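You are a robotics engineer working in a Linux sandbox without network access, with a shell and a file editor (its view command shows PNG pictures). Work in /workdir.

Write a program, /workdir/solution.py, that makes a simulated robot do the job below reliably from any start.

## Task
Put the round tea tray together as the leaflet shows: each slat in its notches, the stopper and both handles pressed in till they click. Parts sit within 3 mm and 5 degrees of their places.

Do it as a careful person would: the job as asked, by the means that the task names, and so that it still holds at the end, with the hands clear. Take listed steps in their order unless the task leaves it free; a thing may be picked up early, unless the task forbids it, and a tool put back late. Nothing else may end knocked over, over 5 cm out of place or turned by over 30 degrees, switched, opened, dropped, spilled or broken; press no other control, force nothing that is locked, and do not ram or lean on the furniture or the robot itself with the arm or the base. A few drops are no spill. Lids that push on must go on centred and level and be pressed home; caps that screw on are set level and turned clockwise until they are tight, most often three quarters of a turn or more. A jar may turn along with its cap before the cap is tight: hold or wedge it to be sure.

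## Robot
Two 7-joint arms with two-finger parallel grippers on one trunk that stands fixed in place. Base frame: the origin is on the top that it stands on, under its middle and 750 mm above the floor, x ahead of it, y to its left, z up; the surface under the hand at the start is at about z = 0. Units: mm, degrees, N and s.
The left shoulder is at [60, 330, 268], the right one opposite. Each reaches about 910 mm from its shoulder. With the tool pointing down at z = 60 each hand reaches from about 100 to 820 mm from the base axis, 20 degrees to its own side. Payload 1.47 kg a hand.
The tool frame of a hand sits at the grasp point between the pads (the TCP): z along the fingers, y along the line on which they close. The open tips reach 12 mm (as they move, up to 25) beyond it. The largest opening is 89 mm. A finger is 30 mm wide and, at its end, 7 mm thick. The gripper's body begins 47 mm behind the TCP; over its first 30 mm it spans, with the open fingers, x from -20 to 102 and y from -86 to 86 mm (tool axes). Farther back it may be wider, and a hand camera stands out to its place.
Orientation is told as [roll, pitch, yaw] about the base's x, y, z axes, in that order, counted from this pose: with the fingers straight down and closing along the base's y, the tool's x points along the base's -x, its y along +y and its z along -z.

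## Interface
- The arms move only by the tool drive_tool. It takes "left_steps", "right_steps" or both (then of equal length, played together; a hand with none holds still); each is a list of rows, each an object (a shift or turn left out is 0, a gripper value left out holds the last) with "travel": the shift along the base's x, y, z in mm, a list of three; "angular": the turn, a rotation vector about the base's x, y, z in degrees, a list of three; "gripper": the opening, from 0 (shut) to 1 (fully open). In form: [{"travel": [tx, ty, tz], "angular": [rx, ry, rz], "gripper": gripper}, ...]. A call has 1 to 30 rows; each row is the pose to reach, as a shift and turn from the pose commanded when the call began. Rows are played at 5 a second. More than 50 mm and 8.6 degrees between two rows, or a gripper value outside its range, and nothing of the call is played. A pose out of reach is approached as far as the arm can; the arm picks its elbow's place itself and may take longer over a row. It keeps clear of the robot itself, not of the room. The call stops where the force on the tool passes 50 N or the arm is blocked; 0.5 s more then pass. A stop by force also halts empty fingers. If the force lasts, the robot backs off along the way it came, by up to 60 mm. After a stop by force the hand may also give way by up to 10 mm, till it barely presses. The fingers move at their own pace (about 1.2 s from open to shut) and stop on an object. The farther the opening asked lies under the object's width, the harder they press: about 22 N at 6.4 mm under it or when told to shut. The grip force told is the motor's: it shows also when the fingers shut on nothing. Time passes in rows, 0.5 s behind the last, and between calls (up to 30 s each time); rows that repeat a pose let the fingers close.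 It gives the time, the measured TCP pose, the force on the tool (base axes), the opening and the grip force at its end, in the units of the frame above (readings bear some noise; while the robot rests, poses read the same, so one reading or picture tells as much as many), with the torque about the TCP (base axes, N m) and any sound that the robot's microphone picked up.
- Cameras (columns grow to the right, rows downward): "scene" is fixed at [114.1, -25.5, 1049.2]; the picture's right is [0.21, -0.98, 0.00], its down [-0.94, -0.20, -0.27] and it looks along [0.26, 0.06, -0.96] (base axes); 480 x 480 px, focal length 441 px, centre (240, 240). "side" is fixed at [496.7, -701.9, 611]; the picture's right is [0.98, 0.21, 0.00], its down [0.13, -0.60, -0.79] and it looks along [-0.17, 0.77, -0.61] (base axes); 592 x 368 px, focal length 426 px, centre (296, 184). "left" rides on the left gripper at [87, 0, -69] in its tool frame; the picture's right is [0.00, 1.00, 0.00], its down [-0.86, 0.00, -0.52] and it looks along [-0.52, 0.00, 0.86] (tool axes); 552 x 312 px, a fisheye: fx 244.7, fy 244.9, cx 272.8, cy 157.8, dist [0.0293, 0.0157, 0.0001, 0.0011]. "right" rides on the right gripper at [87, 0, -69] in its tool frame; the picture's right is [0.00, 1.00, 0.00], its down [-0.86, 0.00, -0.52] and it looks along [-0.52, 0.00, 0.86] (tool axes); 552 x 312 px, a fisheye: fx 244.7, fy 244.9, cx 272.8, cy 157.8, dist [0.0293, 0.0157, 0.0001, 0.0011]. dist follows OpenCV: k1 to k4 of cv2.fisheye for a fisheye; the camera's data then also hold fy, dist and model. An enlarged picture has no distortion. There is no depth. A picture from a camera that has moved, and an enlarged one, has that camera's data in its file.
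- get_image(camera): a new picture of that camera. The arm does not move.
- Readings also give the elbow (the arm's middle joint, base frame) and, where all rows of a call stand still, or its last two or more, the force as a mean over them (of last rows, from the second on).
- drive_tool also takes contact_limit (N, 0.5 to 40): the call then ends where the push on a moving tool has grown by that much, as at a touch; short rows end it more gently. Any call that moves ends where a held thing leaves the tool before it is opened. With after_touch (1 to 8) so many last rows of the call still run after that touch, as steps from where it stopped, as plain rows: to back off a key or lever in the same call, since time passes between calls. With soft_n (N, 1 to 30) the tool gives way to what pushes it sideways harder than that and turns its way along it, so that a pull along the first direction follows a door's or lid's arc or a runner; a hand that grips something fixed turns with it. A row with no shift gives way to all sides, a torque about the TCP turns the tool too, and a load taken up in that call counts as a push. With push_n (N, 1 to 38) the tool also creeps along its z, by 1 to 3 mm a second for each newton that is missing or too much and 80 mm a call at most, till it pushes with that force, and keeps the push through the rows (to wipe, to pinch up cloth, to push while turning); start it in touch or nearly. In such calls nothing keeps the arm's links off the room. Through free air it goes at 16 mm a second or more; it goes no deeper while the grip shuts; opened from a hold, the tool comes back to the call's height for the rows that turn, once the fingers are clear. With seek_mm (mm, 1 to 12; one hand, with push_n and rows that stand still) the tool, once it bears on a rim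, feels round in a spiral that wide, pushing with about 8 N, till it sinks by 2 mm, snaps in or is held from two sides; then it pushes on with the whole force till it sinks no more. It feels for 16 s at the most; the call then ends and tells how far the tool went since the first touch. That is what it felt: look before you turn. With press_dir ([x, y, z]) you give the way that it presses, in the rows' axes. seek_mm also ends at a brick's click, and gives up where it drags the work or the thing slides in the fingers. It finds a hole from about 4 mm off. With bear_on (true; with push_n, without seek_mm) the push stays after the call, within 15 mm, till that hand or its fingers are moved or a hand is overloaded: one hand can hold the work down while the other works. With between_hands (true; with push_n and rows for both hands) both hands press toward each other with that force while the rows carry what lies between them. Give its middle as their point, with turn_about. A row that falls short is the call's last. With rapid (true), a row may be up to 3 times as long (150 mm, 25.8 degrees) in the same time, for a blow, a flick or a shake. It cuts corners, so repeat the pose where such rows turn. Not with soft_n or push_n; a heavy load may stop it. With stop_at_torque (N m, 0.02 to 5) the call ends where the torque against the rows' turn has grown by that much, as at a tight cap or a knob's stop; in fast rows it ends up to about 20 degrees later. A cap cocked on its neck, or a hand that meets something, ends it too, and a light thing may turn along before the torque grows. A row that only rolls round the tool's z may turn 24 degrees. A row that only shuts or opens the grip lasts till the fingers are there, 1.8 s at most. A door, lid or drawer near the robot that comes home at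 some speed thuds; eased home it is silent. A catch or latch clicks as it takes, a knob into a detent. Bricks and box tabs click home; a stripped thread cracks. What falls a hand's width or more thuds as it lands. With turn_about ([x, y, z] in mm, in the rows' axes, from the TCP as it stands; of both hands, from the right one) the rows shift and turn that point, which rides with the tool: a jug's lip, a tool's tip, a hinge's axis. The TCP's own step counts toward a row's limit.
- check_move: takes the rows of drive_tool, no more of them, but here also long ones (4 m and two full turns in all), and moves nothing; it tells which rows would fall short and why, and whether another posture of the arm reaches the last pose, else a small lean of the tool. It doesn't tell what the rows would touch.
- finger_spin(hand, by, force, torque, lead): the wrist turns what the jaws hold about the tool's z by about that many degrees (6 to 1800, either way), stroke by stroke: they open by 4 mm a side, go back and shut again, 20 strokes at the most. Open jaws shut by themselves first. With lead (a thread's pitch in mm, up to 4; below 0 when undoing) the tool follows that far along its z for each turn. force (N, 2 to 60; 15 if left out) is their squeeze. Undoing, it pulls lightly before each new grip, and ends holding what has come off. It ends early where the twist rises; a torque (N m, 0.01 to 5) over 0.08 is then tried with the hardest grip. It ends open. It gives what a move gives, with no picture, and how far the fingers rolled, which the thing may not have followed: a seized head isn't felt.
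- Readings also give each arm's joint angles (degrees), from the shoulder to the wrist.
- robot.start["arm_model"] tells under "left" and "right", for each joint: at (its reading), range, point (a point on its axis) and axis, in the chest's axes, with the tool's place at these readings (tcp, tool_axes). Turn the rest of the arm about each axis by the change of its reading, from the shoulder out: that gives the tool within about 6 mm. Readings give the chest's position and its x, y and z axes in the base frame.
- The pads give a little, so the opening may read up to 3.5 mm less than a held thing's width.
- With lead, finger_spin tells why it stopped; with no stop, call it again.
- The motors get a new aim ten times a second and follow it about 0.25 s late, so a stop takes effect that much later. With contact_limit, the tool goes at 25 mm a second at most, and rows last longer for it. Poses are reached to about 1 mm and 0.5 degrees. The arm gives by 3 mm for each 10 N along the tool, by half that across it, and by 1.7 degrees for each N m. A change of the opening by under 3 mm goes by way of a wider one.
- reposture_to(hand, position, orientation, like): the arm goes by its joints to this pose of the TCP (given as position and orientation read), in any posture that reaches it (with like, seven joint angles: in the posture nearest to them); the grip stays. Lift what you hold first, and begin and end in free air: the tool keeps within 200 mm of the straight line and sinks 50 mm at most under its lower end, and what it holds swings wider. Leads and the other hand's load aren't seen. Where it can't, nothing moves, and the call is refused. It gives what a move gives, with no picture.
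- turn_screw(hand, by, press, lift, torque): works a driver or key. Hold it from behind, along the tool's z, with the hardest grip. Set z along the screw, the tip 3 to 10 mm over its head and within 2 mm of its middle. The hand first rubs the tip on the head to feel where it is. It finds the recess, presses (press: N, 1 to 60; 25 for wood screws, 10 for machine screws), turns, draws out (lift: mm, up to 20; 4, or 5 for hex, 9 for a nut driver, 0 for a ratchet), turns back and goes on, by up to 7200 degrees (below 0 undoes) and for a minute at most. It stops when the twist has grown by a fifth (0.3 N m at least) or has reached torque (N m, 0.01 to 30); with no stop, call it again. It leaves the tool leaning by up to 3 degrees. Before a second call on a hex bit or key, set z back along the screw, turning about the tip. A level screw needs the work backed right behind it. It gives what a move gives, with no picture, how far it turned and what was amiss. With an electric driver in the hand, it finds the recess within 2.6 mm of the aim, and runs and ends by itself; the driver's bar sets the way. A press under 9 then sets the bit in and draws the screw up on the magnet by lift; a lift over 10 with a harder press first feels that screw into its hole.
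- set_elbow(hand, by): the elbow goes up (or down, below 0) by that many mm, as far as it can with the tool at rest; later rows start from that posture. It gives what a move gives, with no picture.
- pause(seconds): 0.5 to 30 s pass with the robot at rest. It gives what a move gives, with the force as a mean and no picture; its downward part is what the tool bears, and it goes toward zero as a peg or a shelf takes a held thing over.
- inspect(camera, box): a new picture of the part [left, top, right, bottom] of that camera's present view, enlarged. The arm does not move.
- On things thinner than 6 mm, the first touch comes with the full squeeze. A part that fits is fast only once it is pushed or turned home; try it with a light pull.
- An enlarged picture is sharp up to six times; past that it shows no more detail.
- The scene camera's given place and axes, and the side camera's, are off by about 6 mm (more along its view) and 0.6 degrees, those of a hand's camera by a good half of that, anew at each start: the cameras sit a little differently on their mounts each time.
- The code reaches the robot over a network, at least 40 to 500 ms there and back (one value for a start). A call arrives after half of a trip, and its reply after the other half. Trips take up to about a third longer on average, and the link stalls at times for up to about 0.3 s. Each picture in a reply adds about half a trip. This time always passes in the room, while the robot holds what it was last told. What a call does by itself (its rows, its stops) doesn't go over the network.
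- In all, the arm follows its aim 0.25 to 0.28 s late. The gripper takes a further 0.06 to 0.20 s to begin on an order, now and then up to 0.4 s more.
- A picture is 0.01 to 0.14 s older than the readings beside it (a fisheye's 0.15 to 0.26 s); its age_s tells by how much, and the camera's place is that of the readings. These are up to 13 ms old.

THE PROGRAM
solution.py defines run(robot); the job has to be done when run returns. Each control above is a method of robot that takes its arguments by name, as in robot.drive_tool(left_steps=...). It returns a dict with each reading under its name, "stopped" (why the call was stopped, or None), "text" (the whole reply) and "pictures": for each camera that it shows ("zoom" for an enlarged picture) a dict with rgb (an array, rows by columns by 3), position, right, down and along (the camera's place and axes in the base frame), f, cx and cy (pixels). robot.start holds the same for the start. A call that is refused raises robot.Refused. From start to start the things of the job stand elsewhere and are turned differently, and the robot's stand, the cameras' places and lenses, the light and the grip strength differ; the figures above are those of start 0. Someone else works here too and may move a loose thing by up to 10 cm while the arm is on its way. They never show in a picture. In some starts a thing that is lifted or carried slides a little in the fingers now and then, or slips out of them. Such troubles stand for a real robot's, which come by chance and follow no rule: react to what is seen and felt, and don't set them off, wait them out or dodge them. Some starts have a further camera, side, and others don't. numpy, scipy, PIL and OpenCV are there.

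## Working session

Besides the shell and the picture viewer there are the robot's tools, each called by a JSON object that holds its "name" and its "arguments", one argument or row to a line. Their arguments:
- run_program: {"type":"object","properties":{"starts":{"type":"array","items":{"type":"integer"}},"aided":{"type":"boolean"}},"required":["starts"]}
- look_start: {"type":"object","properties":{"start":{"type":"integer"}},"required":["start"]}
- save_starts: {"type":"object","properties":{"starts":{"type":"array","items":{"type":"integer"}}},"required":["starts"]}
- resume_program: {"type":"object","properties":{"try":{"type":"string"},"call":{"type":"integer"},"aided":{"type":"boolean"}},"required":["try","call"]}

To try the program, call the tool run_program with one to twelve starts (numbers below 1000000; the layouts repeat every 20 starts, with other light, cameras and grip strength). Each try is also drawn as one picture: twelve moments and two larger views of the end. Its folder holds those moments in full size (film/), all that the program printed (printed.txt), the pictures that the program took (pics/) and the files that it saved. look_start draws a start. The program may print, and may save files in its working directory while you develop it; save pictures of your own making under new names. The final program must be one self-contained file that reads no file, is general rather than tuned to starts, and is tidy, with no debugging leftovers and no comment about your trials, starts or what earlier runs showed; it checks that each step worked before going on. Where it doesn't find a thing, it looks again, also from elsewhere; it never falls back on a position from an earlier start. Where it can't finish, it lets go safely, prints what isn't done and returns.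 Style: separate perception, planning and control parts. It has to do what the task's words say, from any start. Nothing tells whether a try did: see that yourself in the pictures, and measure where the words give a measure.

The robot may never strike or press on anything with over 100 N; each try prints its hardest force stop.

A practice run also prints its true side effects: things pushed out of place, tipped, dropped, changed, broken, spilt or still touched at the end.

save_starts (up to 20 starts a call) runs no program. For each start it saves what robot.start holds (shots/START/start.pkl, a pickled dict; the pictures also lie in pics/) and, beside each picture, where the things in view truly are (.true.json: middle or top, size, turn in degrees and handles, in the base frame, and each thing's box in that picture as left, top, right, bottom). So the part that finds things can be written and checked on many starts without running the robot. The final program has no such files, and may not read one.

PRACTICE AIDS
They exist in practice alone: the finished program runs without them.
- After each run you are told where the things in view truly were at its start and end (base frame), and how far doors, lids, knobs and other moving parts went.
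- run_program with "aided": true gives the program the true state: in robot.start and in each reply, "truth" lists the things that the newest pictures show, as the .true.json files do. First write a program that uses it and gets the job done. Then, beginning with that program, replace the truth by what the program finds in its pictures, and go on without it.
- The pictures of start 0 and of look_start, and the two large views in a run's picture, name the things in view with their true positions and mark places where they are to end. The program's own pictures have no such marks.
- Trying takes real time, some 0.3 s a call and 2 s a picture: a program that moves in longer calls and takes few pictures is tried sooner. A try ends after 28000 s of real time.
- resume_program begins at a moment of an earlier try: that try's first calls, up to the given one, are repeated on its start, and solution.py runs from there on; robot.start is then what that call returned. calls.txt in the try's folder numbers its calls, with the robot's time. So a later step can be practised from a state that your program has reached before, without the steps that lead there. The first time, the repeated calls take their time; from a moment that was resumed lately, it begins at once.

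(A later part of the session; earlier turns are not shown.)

```bash
cd /workdir; cat src/45_bench*
```

```text
LOW_THINGS = 56.0       # the parts, the tub and their holders all stay under this height
SPIRE_HEIGHT = 265.0    # tall things are given this height at least, as a thin top such as an open lid may go unseen
SPARE_OPENING, LEAST_SPARE = 9.0, 3.7
NUDGE, LONG_NUDGE = 18.0, 32.0      # how far a part is moved to make room for the fingers; a long one lengthwise
MISHAP_COST = 3.0
BASE_SIZES = (85, 62), (74, 190)        # radius and height of the foot and the column of an arm


class Bench:
    """What is known of the table: the tub, the parts and what stands around them."""

    def __init__(self, arms, postures):
        self.arms, self.places = arms, leaflet()
        self.side = max(np.max([arm.balls(q)[0][:, 1] + arm.radii for arm, q in zip(arms, postures)]), 475)
        self.stands = [column(POST, POST_RADIUS, 900)] + [column(arm.shoulder[:2], *size) for arm in arms for size in BASE_SIZES]
        self.fixed = Terrain((-700, self.side)).at_least(280, 200).at_least(400, 550)
        self.tall, self.greys, self.margin = np.empty((0, 3)), np.empty((0, 3)), 0
        self.tub, self.loose, self.fitted = None, [], {}
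        self.snaps = {place: None for place in self.places if place.clicks}     # last heard to close, or to pop open
        self.clutter = None
        self.mishaps = []                       # tool poses at which something went wrong
        self.doubted = pose()                   # where a part was last missed just before the grip
        self.bumps, self.nudged = [], []        # since the last grip: what the fingers came down on, the nudges given,
        self.cramped = False                    # and whether they found no room

    def take_in(self, tall, margin):
        """Replaces the cautious guess at the surroundings by the tall points that were seen."""
        known = [arm.shoulder for arm in self.arms] + [self.tub[:3, 3]]
        self.tall = solid_points(tall[cKDTree(np.array(known)[:, :2]).query(tall[:, :2])[0] > 122])
        self.margin = margin
        self.bound()

    def bound(self):
        """Fences the table in at a wall that was seen, or else not far beyond the parts."""
        spread = np.vstack([fit.cloud for fit in self.loose]).max(0) if self.loose else np.array([520, 560])
        tall = self.tall[self.tall[:, 2] > LOW_THINGS]
        wall = tall[(tall[:, 1] > 460) & (tall[:, 0] < 520), 1]
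        side = max(np.median(wall) - 12 if len(wall) else spread[1] + 55, self.side)
        spires = tall[(tall[:, 2] > 175) & (tall[:, 0] < 560) & (tall[:, 1] < 460)]
        spires[:, 2] = np.maximum(spires[:, 2] + 15, SPIRE_HEIGHT)
        self.fixed = Terrain((-700, side)).plus([tall], self.margin).filled(71).plus([spires], 25).plus(self.stands, 2)
        self.fixed = self.fixed.at_least(400, max(spread[0] + 110, 660))

    def may_hold_parts(self, points):
        """Whether points lie on the open table, near enough to the tub and off the known parts."""
        taken = self.fixed.plus([fit.cloud + 99 * Z for fit in self.fitted_parts() + self.loose], 3)
        near = np.linalg.norm(points[..., :2] - self.tub[:2, 3], axis=-1) < 560
        return near & (taken.clearance(points * (1, 1, 0) + (LOW_THINGS + 8) * Z) > 0)

    def fitted_parts(self):
        return [Fit(self.tub @ T, place.shape) for place, T in self.fitted.items()]

    def solids(self):
        return [fit.box() for fit in self.fitted_parts()]

    def book(self, place, fit):
        """Counts a loose part as fitted."""
        self.loose.remove(fit)
        self.fitted[place] = inv(self.tub) @ fit.T

    def unbook(self, place, fit):
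        """Counts a fitted part as loose again."""
        del self.fitted[place]
        self.loose.append(fit)

    def heed(self, closed, tool):
        """Puts the sound of a snap fit down to the place under the tool, or else to the nearest that can have made it."""
        def doubt(place):
            distance = np.linalg.norm((self.goal(place)[:3, 3] - tool)[:2])
            covered = place.shape is STOPPER and any(other.shape.kind == "slat" for other in self.fitted)
            return covered, distance > 40 and bool(self.snaps[place]) == closed, distance

        if self.tub is not None:
            self.snaps[min(self.snaps, key=doubt)] = closed

    def forget(self, shape):
        self.loose = [fit for fit in self.loose if fit.shape is not shape]

    def neighbour(self, fit):
        """The loose part that lies closest to one, if it may be in the fingers' way."""
        gaps = {other: other.box().distance(fit.cloud).min() for other in self.loose if other is not fit}
        return min((other for other in gaps if gaps[other] < 16), key=gaps.get, default=None)

    def base_distance(self, spot):
        return min(np.linalg.norm(spot - arm.shoulder[:2]) for arm in self.arms)

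    def on_tray(self, points):
        """Whether points lie in the tub, or over it or its ears."""
        x, y, z = np.moveaxis(np.abs(apply(inv(self.tub), points)), -1, 0)
        return (np.hypot(x, y) < TUB_RADIUS + 3) | ((x < 45) & (y < 128) & (z > TUB_HEIGHT))

    def screens(self, fit):
        """The tub as boxes, if a loose part lies beside it."""
        return [] if self.on_tray(fit.T[:3, 3]) else [tub_boxes().at(self.tub)]

    def covers(self, *without):
        """Boxes round the fitted and the long parts but some, for telling what they hide."""
        parts = [Fit(self.tub @ T, place.shape) for place, T in self.fitted.items() if place not in without]
        return [fit.box() for fit in parts + [fit for fit in self.loose if fit.shape.long] if fit not in without]

    def terrain(self, without=None, berth=2):
        """Everything on the table but one part, and but the board or cloth on which that lies."""
        if self.tub is None:
            return self.fixed
        tray = [apply(self.tub, tub_skin())] + [apply(self.goal(place), place.shape.skin) for place in self.fitted]
        handles = [fit.cloud for fit in self.fitted_parts() if fit.shape is HANDLE]
        others = [fit.cloud for fit in self.loose if fit is not without]
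        if without is None or without.cloud[:, 2].min() < 4:
            others.append(self.greys)
        return self.fixed.plus(tray + self.bumps, 0).plus(others, berth).plus(handles, 8)

    def airspace(self):
        return self.terrain().at_least(LOW_THINGS)

    def goal(self, place):
        """The pose for a part. The bearers have play along their slots, and the slats follow their notches."""
        if place.shape.kind != "slat":
            return self.tub @ place.T
        sides = np.array([BEARER_Y, -BEARER_Y])
        slats = [T[0, 3] - other.T[0, 3] + (sides - T[1, 3]) * T[0, 0] / T[1, 0]
                 for other, T in self.fitted.items() if other.shape.kind == "slat"]
        left, right = np.mean(slats, 0) if slats else [T[0, 3] for other, T in self.fitted.items() if other.shape is BEARER]
        skew = np.clip(np.degrees((right - left) / (2 * BEARER_Y)), -3, 3)
        return self.tub @ shifted(place.T, (left + right) / 2 * X) @ spin(skew * Z)

    def stray_slat(self):
        """The fitted slat that lies farthest from its place, and the way there. Sideways they all move as one."""
        ways = {place: (place.T - T)[:3, 3] for place, T in self.fitted.items() if place.shape.kind == "slat"}
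        place = max(ways, key=lambda place: abs(ways[place][1]))
        sideways = np.median([way[0] for way in ways.values()])
        return Fit(self.tub @ self.fitted[place], place.shape), self.tub[:3, :3] @ (sideways, ways[place][1], 0)

    def rank(self, fit):
        """Lower for the loose part that is better taken first; one that lies on the tray must go first."""
        failures = sum(np.linalg.norm(T[:2, 3] - fit.T[:2, 3]) < 25 for T in self.mishaps)
        return 0.3 * (failures // 3) - fit.support - 10 * self.on_tray(fit.T[:3, 3])

    def hemmed_in(self, fit):
        """Whether the fingers have come down more than once on something beside a part."""
        return sum(fit.box().distance(bump).min() < 25 for bump in self.bumps) > 1

    def doubt_obstacles(self, fit):
        """Forgets the low things that were thought to lie beside a part, and the grips that have failed."""
        self.greys = self.greys[fit.box().distance(self.greys) > 40]
        self.bumps, self.mishaps = [], []

    def wariness(self, T):
        """A cost for tool poses near which something went wrong."""
        return MISHAP_COST * sum(distance < 12 and angle < 20 for distance, angle in (gap(T, other) for other in self.mishaps))


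def viewpoint(target, distance, yaw, pitch):
    """The tool pose from which the hand camera looks at a target."""
    R = tool_rotation(yaw, pitch)
    return pose(target - R @ (distance * CAMERA_MOUNT[:3, :3] @ unit((0, -0.07, 1)) + CAMERA_MOUNT[:3, 3]), R)


CLOSE_VIEWS = sorted(itertools.product(range(-140, 141, 20), (0, 20, 40, 55, -15, -30), (1, 1.25, 1.5, 1.9)),
                     key=lambda view: (view[0] / 70) ** 2 + ((view[1] - 10) / 35) ** 2 + 6 * view[2])
ROUND_VIEWS = [(-110, 5, 1), (-55, 50, 1), (0, 0, 1), (55, 50, 1), (110, 5, 1), (55, -10, 1), (-55, -10, 1), (0, 35, 1)]


def awkwardness(arm, T):
    """From 0 to 1, how far the wrist has to roll from the middle of its range."""
    return angle_between(T[:3, 0] * (1, 1, 0), (T[:3, 3] - arm.shoulder) * (1, 1, 0)) / 180


def backed(T, distance):
    """A tool pose drawn back along the fingers."""
    return T @ pose(-distance * Z)


def hands_clear(taker, held_width, taken_width, margin=2.4):
    """Whether a second tool, at pose taker in the first one's frame, can come and take over without touching."""
    moments = [(held_width, taken_width + SPARE_OPENING, backed(taker, d)) for d in (0, 15, 40)]
    moments += [(held_width + SPARE_OPENING, taken_width, shifted(taker, d * Z)) for d in (0, 15, 40)]
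    return all(gripper_boxes(first).distance(apply(T, gripper_skin(round(second)))).min() > margin
               for first, second, T in moments)


@lru_cache(maxsize=None)
def tilted(shape, grip, roll):
    """The tool in a part's frame when a grip is tilted across it, and how wide the part then is between the fingers."""
    if not roll:
        return grip.T, grip.width
    tip = tip_reach(grip.width)
    T = swung(grip.T, apply(grip.T, (tip - 2) * Z), roll * grip.T[:3, 0])
    x, y, z = apply(inv(T), shape.skin).T
    between = np.r_[y[(np.abs(x) < HALF_FINGER) & (z < tip)], 0]
    return T @ pose((between.min() + between.max()) / 2 * Y), max(np.ptp(between), grip.width)


@dataclass
class Reach:
    """A tool pose, the pose in free air from which the tool goes there straight, and the posture at that."""
    T: np.ndarray
    hover: np.ndarray
    q: np.ndarray
    grip: Grip = None
    opening: float = None


class Planner:
    """Chooses grips, and the poses for picking, passing and fitting a part."""

    def __init__(self, bench, without=None):
        self.bench, self.ground, self.air = bench, bench.terrain(without), bench.airspace()
        self.fits_in = lru_cache(None)(lambda arm, place, grip: bool(self.fitting(arm, place, inv(grip.T), grip.width)))

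    def aims(self, place, held, width):
        """The tool poses that put a part, held at pose held, in its place and leave room for the fingers."""
        close = Space(None, self.ground, width + 2)
        poses = (self.bench.goal(place) @ S @ inv(held) for S in place.shape.symmetries)
        return [T for T in poses if T[2, 2] < -0.68 and close.hand_room(T) > -1.5]

    def fitting(self, arm, place, held, width):
        """How an arm fits a part that it holds, or None."""
        space = Space(arm, self.air, width, apply(held, place.shape.outline))
        for T in sorted(self.aims(place, held, width), key=lambda T: awkwardness(arm, T) + self.bench.wariness(T)):
            hover = shifted(T, max(LOW_THINGS + 8 - apply(T, space.skin)[:, 2].min(), 20) * Z)
            q = space.posture(hover, 4, then=[T])
            if q is not None:
                return Reach(T, hover, q)
        return None

    def passings(self, giver, taker, place, held, width):
        """Yields the reaches of two arms for passing a part into a grip in which it can be fitted."""
        load = apply(held, place.shape.outline)
        space = Space(giver, self.air, width, load)
        usable = (grip for grip in place.shape.grips if grip.fits and hands_clear(held @ grip.T, width, grip.width)
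                  and self.fits_in(taker, place, grip))
        for grip in itertools.islice(usable, 6):
            for T in self._meetings(giver, taker, held, held @ grip.T):
                q = space.posture(T, 15, then=[backed(T, 75)])
                if q is None:
                    continue
                theirs, other = T @ held @ grip.T, giver.obstacle(q, load)
                near = Space(taker, self.air, grip.width + SPARE_OPENING, other=other, hands_meet=True)
                far = Space(taker, self.air, grip.width + SPARE_OPENING, other=other)
                taken = near.posture(backed(theirs, 85), 10, then=[theirs])
                if taken is not None and near.hand_room(theirs) > 15 and far.clearances(taken).min() > 0:
                    yield Reach(T, T, q), Reach(theirs, backed(theirs, 85), taken, grip, grip.width + SPARE_OPENING)
                    break

    def _meetings(self, giver, taker, held, theirs):
        """Poses for the giving tool in which both tools come from their own sides, the lower ones first."""
        across = unit(Z - theirs[:3, 2])
        down = unit(Z + theirs[:3, 2] + 0.01 * X) if theirs[2, 2] > -0.95 else X
        own = frame_from(x=across, y=down)
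        toward = unit(taker.shoulder - giver.shoulder)
        options = []
        for x, z, tip, swing in itertools.product((290, 240), (130, 170, 220), (0, 30, -30, 60, -60, 90, 180), (0, 20, -20)):
            R = rot(swing * Z) @ rot(-tip * Y) @ frame_from(x=toward, y=-Z) @ own.T
            T = pose(np.array([x, self.bench.tub[1, 3] / 2, z]) - R @ held[:3, 3], R)
            options.append((z / 60 + abs(tip) / 40 + abs(swing) / 25 - x / 100 + self.bench.wariness(T), T))
        return [T for _, T in sorted(options, key=lambda option: option[0])[:40]]

    def pickings(self, arm, fit, serves, patience):
        """Yields the reaches for picking up a part in a grip that serves; gives up after some that do not."""
        support = [column(fit.T[:2, 3], 60, max(fit.cloud[:, 2].min() - 1.5, 0))]
        roomy, tight = (ground.plus(support, 2) for ground in (self.ground, self.bench.terrain(fit, berth=0)))
        useless = []
        for T, grip, opening, squeezed in self._holds(arm, fit):
            if grip in useless or len(useless) > patience:
                continue
            space, close = Space(arm, self.air, opening), Space(arm, tight if squeezed else roomy, opening)
            hover = backed(T, max((LOW_THINGS + 8 - apply(T, space.skin)[:, 2].min()) / -T[2, 2], 45))
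            clear = all(close.hand_room(blend(T, hover, share)) > -1 for share in (0, 0.2, 0.4, 0.7))
            q = space.posture(hover, 4, then=[T, *self.lifting(T, fit)]) if clear else None
            if q is not None and serves(grip):
                yield Reach(T, hover, q, grip, opening)
            elif q is not None:
                useless.append(grip)

    def _holds(self, arm, fit):
        """Tool poses from above with their grips and openings, and whether the fingers are to squeeze in
        close by other parts; the best first. Some are tilted across the part."""
        options = []
        for grip, roll in itertools.product(fit.shape.grips, (0, 10, -10, 18, -18)):
            if roll and (fit.shape is STOPPER or grip.width > 20):
                continue
            T, width = tilted(fit.shape, grip, roll)
            T = fit.T @ T
            if T[2, 2] < -0.69 and self.bench.wariness(T) < 2 * MISHAP_COST:
                slant = (angle_between(T[:3, 2], -Z) / 25) ** 2 + abs(roll) / 2.5
                cost = grip.cost + slant + awkwardness(arm, T) + self.bench.wariness(T)
                options += [(cost + extra, T, grip, width + spare, spare == LEAST_SPARE)
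                            for extra, spare in ((0, SPARE_OPENING), (4, LEAST_SPARE + 1), (10, LEAST_SPARE))]
        return [option[1:] for option in sorted(options, key=lambda option: option[0])]

    def picking(self, arms, fit, place, any_grip=True):
        """An arm and its reach for a part: in a grip in which it is fitted, or else passed to the
        other arm, or else in any grip, to lay it where it is easier to take."""
        def direct(arm, grip):
            return grip.fits and self.fits_in(arm, place, grip)

        def passed(arm, grip):
            return any(self.passings(arm, arms[arm is arms[0]], place, inv(grip.T), grip.width))

        demands = [(direct, 30), (passed, 10)] + [(lambda *_: True, 0)] * any_grip
        for (serves, patience), arm in itertools.product(demands, arms):
            for reach in self.pickings(arm, fit, partial(serves, arm), patience):
                return arm, reach
        return None, None

    def lifting(self, T, fit):
        """The tool poses that lift a part; the last but one just clears its holder. Before that, a part under the
        tub's ear is drawn out, and a handle that stands aslant is set upright, as a pin may be cocked in a socket.
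        From beside an arm's base the part leaves the way the tool came."""
        cloud, poses = apply(inv(self.bench.tub), fit.cloud), [T]
        under = cloud[(np.abs(cloud[:, 0]) < 35) & (np.abs(cloud[:, 1]) > 93) & (np.abs(cloud[:, 1]) < 118)]
        slant = angle_between(fit.T[:3, 2], Z)
        if len(under) and under[:, 2].max() < TUB_HEIGHT - 9:
            outward = np.sign(under[0, 1]) * (119 - np.abs(under[:, 1]).min()) * self.bench.tub[:3, 1]
            poses += [shifted(T, 4 * Z), shifted(T, 4 * Z + outward)]
        elif fit.shape is HANDLE and 4 < slant < 30:
            pin = max(apply(fit.T, [(s * HOLE_X, 0, -18) for s in (1, -1)]), key=lambda point: point[2])
            poses.append(swung(T, pin, slant * unit(np.cross(fit.T[:3, 2], Z))))
        clear, rise = shifted(poses[-1], 9 * Z), max(LOW_THINGS - fit.cloud[:, 2].min(), 16)
        by_base = self.bench.base_distance(fit.T[:2, 3]) < 150
        return poses[1:] + [clear, backed(clear, rise / -T[2, 2]) if by_base else shifted(clear, rise * Z)]

    def touches(self, arm, fit, way=0 * Z, behind=False):
        """Yields the reaches that set the shut finger tips on a part, or else behind it, for going a way from there."""
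        close, options = Space(arm, self.ground, 0), []
        leans = [0 * X] + [lean * axis for lean in (18, 34) for axis in ring(1, 0, 8)] * bool(way.any())
        for turn, lean in itertools.product(range(0, 360, 90), leans):
            R = rot(lean) @ tool_rotation(heading(fit.T[:, 0]) + turn)
            for cost, position in self._behind(fit, R, way) if behind else self._on_top(fit, R, way):
                T, crosswise = pose(position, R), turn % 180 > 0
                cost += awkwardness(arm, T) + self.bench.wariness(T) + np.linalg.norm(lean) / 9
                options.append((cost + (not behind and crosswise == way.any()), T))
        for _, T in sorted(options, key=lambda option: option[0]):
            end = shifted(T, way + 3 * behind * unit(way))
            if all(close.hand_room(blend(T, end, share)) > 0.5 for share in (0, 1, 0.5)):
                hover = shifted(T, max(LOW_THINGS + 8 - apply(T, close.skin)[:, 2].min(), 20) * Z)
                q = Space(arm, self.air, 0).posture(hover, 4, then=[shifted(T, -5 * Z), end])
                if q is not None:
                    yield Reach(T, hover, q)

    @staticmethod
    def _on_top(fit, R, way):
        """Yields costs and places of the tool, turned by R, at which the shut tips stand on a part."""
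        tips, cloud = gripper_skin(0) @ R.T, fit.cloud
        lowest = tips[tips[:, 2] < tips[:, 2].min() + 0.3].mean(0)
        spots = [x * X for x in (0, 25, -25, 35, -35, 60, -60) if abs(x) < fit.shape.size[0] / 2] if fit.shape.long \
            else [(fit.shape.size[2] / 2 - 4) * Z]
        for spot in spots:
            top = apply(fit.T, spot)
            top[2] = cloud[np.linalg.norm(cloud[:, :2] - top[:2], axis=1) < 8, 2].max()
            for ahead in (0, 3, 6) if way.any() else (0,):
                yield ahead / 3 + abs(spot[0]) / 20, top + ahead * unit(way) - lowest

    @staticmethod
    def _behind(fit, R, way):
        """Yields costs and places of the tool, turned by R, at which the shut tips stand just behind a part."""
        axes = frame_from(x=way, z=Z)
        tips, cloud = gripper_skin(0) @ R.T @ axes, fit.cloud @ axes
        low, high = cloud.min(0), cloud.max(0)
        height = low[2] + min(0.45 * (high[2] - low[2]), 9) - tips[:, 2].min()
        tips = tips[tips[:, 2] + height < high[2]]
        for aside in np.array([0, 0.3, -0.3]) * (high[1] - low[1]):
            line = (low[1] + high[1]) / 2 + aside
            back = cloud[np.abs(cloud[:, 1] - line) < np.ptp(tips[:, 1]) / 2, 0].min()
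            yield abs(aside) / 20, axes @ (back - 3 - tips[:, 0].max(), line - tips[:, 1].mean(), height)

    def nudges(self, fit):
        """The ways in which a part is free to be moved, those toward open ground first, and whether it is to be
        pushed from behind or, which is less sure, dragged under the finger tips."""
        along, across = rot(heading(fit.T[:, 0]) * Z).T[:2]
        ways = NUDGE * ring(1, 0, 8)
        if fit.shape.long:
            ways = [s * way for s in (1, -1) for way in (NUDGE * across, LONG_NUDGE * along)]
        foot = apply(fit.T, fit.shape.outline) * (1, 1, 0) + (fit.cloud[:, 2].min() + 3) * Z
        around = (foot[::4, None] + np.vstack([ring(radius, 0, 8) for radius in (4, 12, 22, 40)])).reshape(-1, 3)

        def blocked(points):
            return np.mean(self.ground.clearance(points) < 0)

        def cost(nudge):
            way, behind = nudge
            toward_bumps = sum(unit(bump.mean(0) - fit.T[:3, 3]) @ unit(way) for bump in self.bench.bumps)
            tried = sum(pushed == behind and angle_between(way, other) < 30 for other, pushed in self.bench.nudged)
            return 10 * blocked(around + way) + toward_bumps + 2 * tried - 0.7 * behind

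        free = [way for way in ways if max(blocked(foot + way / 2), blocked(foot + way) - 0.1) < blocked(foot) + 0.1]
        return sorted(itertools.product(free, (True, False)), key=cost)

    def restings(self, arm, shape, held, width, level):
        """Yields the reaches for laying a held part down on bare table, well away from the arms' bases: level, or
        else with the fingers straight down. No more than two have the same heading."""
        axis = held[:3, 0] if abs(held[1, 2]) > 0.7 else held[:3, 2]
        lean, load = level * ((heading(axis[[2, 0]]) + 45) % 90 - 45), apply(held, shape.outline)
        close, space = Space(arm, self.ground, width + SPARE_OPENING + 6, load), Space(arm, self.air, width, load)
        options, cramped, offered = [], self.ground.plus([self.bench.greys], 25), Counter()
        for x, y, yaw in itertools.product(range(-175, 176, 25), range(-300, 301, 30), range(0, 360, 45)):
            R, spot = tool_rotation(yaw) @ rot(-lean * Y), self.bench.tub[:2, 3] + (x, y)
            T = pose(np.r_[spot - (R @ held[:3, 3])[:2], -(space.skin @ R[2]).min()], R)
            if spot[0] > 175 and self.bench.base_distance(spot) > 235:
                laid = apply(T, load)
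                crowding = 100 * self.bench.clutter(laid) + 5 * np.mean(cramped.clearance(laid * (1, 1, 0)) < 0)
                crowding += np.mean(np.maximum(185 - np.linalg.norm((laid - self.bench.tub[:3, 3])[:, :2], axis=1), 0)) / 20
                options.append((crowding + awkwardness(arm, T) / 2, yaw, T))
        for _, yaw, T in sorted(options, key=lambda option: option[0]):
            hover = shifted(T, (LOW_THINGS + 8) * Z)
            q = space.posture(hover, 4, then=[T]) if offered[yaw] < 2 and close.hand_room(T) > -3 else None
            if q is not None:
                offered[yaw] += 1
                yield Reach(T, hover, q)
```

```bash
cd /workdir; cat src/50_control*
```

```text
# ======================================================================
# Control: the two hands
# ======================================================================

class Link:
    """The robot, with its newest readings."""

    def __init__(self, robot):
        self.robot, self.readings = robot, robot.start
        self.on_snap = None     # is told whether a snap fit closed or popped open, and where the lower tool was

    def call(self, name, **arguments):
        try:
            reply = getattr(self.robot, name)(**arguments)
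        except self.robot.Refused as refusal:
            raise Blocked(f"{name} was refused: {refusal}") from None
        if "left_position" in reply:
            self.readings = reply
        for sound in re.findall("snap|click|pop", str(reply.get("heard"))):
            tools = self.readings["left_position"], self.readings["right_position"]
            self.on_snap(sound != "pop", min(tools, key=lambda position: position[2]))
        return reply


@dataclass
class Held:
    shape: Shape
    T: np.ndarray       # the part in the tool's frame
    width: float
    setbacks: int = 0

    def roll_over(self):
        """Notes that a slat is held across its height rather than its width, or the other way round."""
        self.T, self.width = self.T @ spin(90 * X), round(self.shape.size[1:].sum() - self.width)


class Hand:
    """One arm with its gripper and its camera.

    Each move ends a little off its aim, anew each time. So moves are reckoned from the aim,
    which the rows of drive_tool count from, and not from the measured pose."""

    GIVE = np.array([0.15, 0.15, 0.3])      # mm for each N, along the tool's axes

    def __init__(self, link, side):
        self.link, self.side = link, side
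        self.arm = Arm(side, link.robot.start)
        self.lens = link.robot.start["pictures"][side]
        self.camera_error, self.held = np.zeros(6), None
        self.aim = self.T

    def _read(self, name):
        return np.array(self.link.readings[f"{self.side}_{name}"], float)

    @property
    def T(self):
        turn = Rotation.from_euler("xyz", self._read("orientation"), degrees=True)
        return pose(self._read("position"), turn.as_matrix() @ TOOL_DOWN)

    @property
    def q(self):
        return self._read("joint angles")

    @property
    def force(self):
        return self._read("wrist_force")

    @property
    def opening(self):
        return float(self._read("opening"))

    @property
    def load(self):
        return self.held and apply(self.held.T, self.held.shape.outline)

    @property
    def part(self):
        return Fit(self.T @ self.held.T, self.held.shape)

    @property
    def boxes(self):
        return gripper_boxes(self.opening).at(self.T)

    def _arrive(self, aim):
        """Notes the aim after a move and tells that it was reached, unless the readings speak against it."""
        unloaded = self.T @ pose(-self.GIVE * (self.force @ self.T[:3, :3]))
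        distance, angle = gap(aim, unloaded)
        self.aim = aim if distance < 3 and angle < 2 else unloaded
        return distance < 4 and angle < 3

    def _drive(self, rows, **options):
        return self.link.call("drive_tool", **{f"{self.side}_steps": rows}, **options)

    def _rows(self, T, pace, rest):
        shift, turn = T[:3, 3] - self.aim[:3, 3], rotvec(T[:3, :3] @ self.aim[:3, :3].T)
        count = min(int(max(np.linalg.norm(shift) / pace, np.linalg.norm(turn) / 7)) + 1, 30 - rest)
        shares = np.minimum(np.arange(1, count + rest + 1) / count, 1)
        return [{"travel": (share * shift).tolist(), "angular": (share * turn).tolist()} for share in shares]

    def can_reach(self, T):
        """Whether the robot, which keeps clear of its own body, would take the tool straight to T."""
        reply = self.link.call("check_move", **{f"{self.side}_steps": self._rows(T, 15, 0)})
        return f"{self.side} hand would fall short" not in reply

    def line(self, T, pace=30.0, rest=1, **options):
        """Moves the tool straight to T, at most pace mm in a row; tells whether it was stopped short."""
        shift, stopped = T[:3, 3] - self.aim[:3, 3], self._drive(self._rows(T, pace, rest), **options)["stopped"]
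        share = (self.T[:3, 3] - self.aim[:3, 3]) @ shift / max(shift @ shift, 1e-6) if stopped else 1
        arrived = self._arrive(blend(self.aim, T, np.clip(share, 0, 1)))
        return bool(stopped) or not arrived

    def feel(self, T, pace, limit, rest=1):
        """Moves straight to T but stops where the force has grown by limit; tells whether it did."""
        return self.line(T, pace, rest, contact_limit=limit)

    def seek(self):
        """Presses down and feels round in a spiral for a hole."""
        self._drive([{}] * 3, push_n=9, seek_mm=4, press_dir=[0, 0, -1])
        self._arrive(self.T)

    def wipe(self, way):
        """Moves a level way while pressing down lightly."""
        self._drive([{"travel": (share * way).tolist()} for share in np.linspace(0, 1, 12)],
                    push_n=4, press_dir=[0, 0, -1])
        self._arrive(self.T)

    def burdened(self):
        """Whether more than a part hangs on the tool."""
        if self.force[2] < -0.9:
            self.link.call("pause", seconds=1.5)
        return self.force[2] < -1.3

    def touched(self):
        """Points on what a finger has come down on; the torque under a light push tells which finger it is."""
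        T, tip = self.T, tip_reach(self.opening)
        self.line(backed(self.aim, -2.2), 1, rest=5)
        force, torque = self.force @ T[:3, :3], 1000 * self._read("wrist_torque") @ T[:3, :3]
        inner, outer = np.copysign(self.opening / 2 + np.array([2, 12]), -torque[0] - tip * force[1])
        return Boxes([-HALF_FINGER, HALF_FINGER, inner, outer, tip, tip], T).surface(0.7)

    def open_to(self, opening):
        self._drive([{"gripper": float(np.clip(opening / FULL_OPENING, 0, 1))}] * 2)

    def hop(self, q):
        """Goes by the joints to posture q; tells whether it got there."""
        T = self.arm.tool(q)[0]
        reply = self.link.call("reposture_to", hand=self.side, position=T[:3, 3].tolist(),
                               orientation=roll_pitch_yaw(T[:3, :3] @ TOOL_DOWN), like=q.tolist())
        self._arrive(T)
        return not reply["stopped"] and np.abs(self.q - q).max() < 25

    def travel(self, space, q):
        """Goes to posture q along a clear route."""
        route = space.route(self.q, q)
        if route is None:
            raise Blocked(f"no clear way for the {self.side} hand")
        try:
            for stop in route:
                arrived = self.hop(stop)
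                self.check_hold()
                if not arrived:
                    raise Blocked(f"the {self.side} hand was held up")
        except Blocked:
            self.arm.barred = np.vstack([self.arm.barred, q])
            raise

    def check_hold(self):
        """Makes sure that the fingers still stand as they did on the held part."""
        if self.held and not -3.5 < self.opening - self.held.width < 2.5:
            self.open_to(0)
            if self.opening < 3:
                self.held, shape = None, self.held.shape
                raise Dropped(shape)
            self.held.width = self.opening
            raise Misheld("it has turned in the fingers")

    def close_on(self, shape, grip, T):
        """Shuts the fingers on a part that lies as a grip at tool pose T expects it."""
        self.open_to(0)
        if abs(self.opening - grip.width) > 2.4:
            raise Setback("the fingers did not close on it as they should")
        self.held = Held(shape, shifted(inv(grip.T), apply(inv(self.T), T[:3, 3]) * (1, 0, 1)), grip.width)
        if shape.kind == "slat" and (self.opening < 13.5 if grip.width == 14 else self.opening > 14):
            self.held.roll_over()

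    def let_go(self, spare):
        """Opens the fingers by spare mm and draws them back off the part."""
        self.open_to(self.opening + spare)
        self.held = None
        self.feel(backed(self.aim, 25), 6, 6)

    def pixels(self, points):
        """Where points show in the hand camera's fisheye picture."""
        seen = apply(inv(nudged(self.T @ CAMERA_MOUNT, self.camera_error)), points)
        off = np.maximum(np.hypot(seen[:, 0], seen[:, 1]), 1e-9)
        angle = np.arctan2(off, seen[:, 2])
        bent = angle * (1 + sum(k * angle ** (2 * n + 2) for n, k in enumerate(self.lens["dist"])))
        return (self.lens["cx"], self.lens["cy"]) + seen[:, :2] * (bent / off)[:, None] * self.lens["f"]

    def look(self, points=None, shields=()):
        """An enlarged picture that takes in the points, or else the middle of the view."""
        rows, columns = self.lens["rgb"].shape[:2]
        low, high = np.array([(columns - rows) / 2, 0]), np.array([(columns + rows) / 2, rows])
        if points is not None:
            pixels = self.pixels(points)
            low = np.clip(pixels.min(0), (low[0] - 50, 0), (high[0], rows - 50))
            high = np.clip(pixels.max(0), low + 50, (high[0] + 50, rows))
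        picture = self.link.call("inspect", camera=self.side, box=[int(v) for v in (*low, *high)])["pictures"]["zoom"]
        told = pose(picture["position"], frame_from(x=picture["right"], z=picture["along"]))
        return View(picture, blend(told, self.T @ CAMERA_MOUNT, 0.5), self, [self.boxes, *shields])
```

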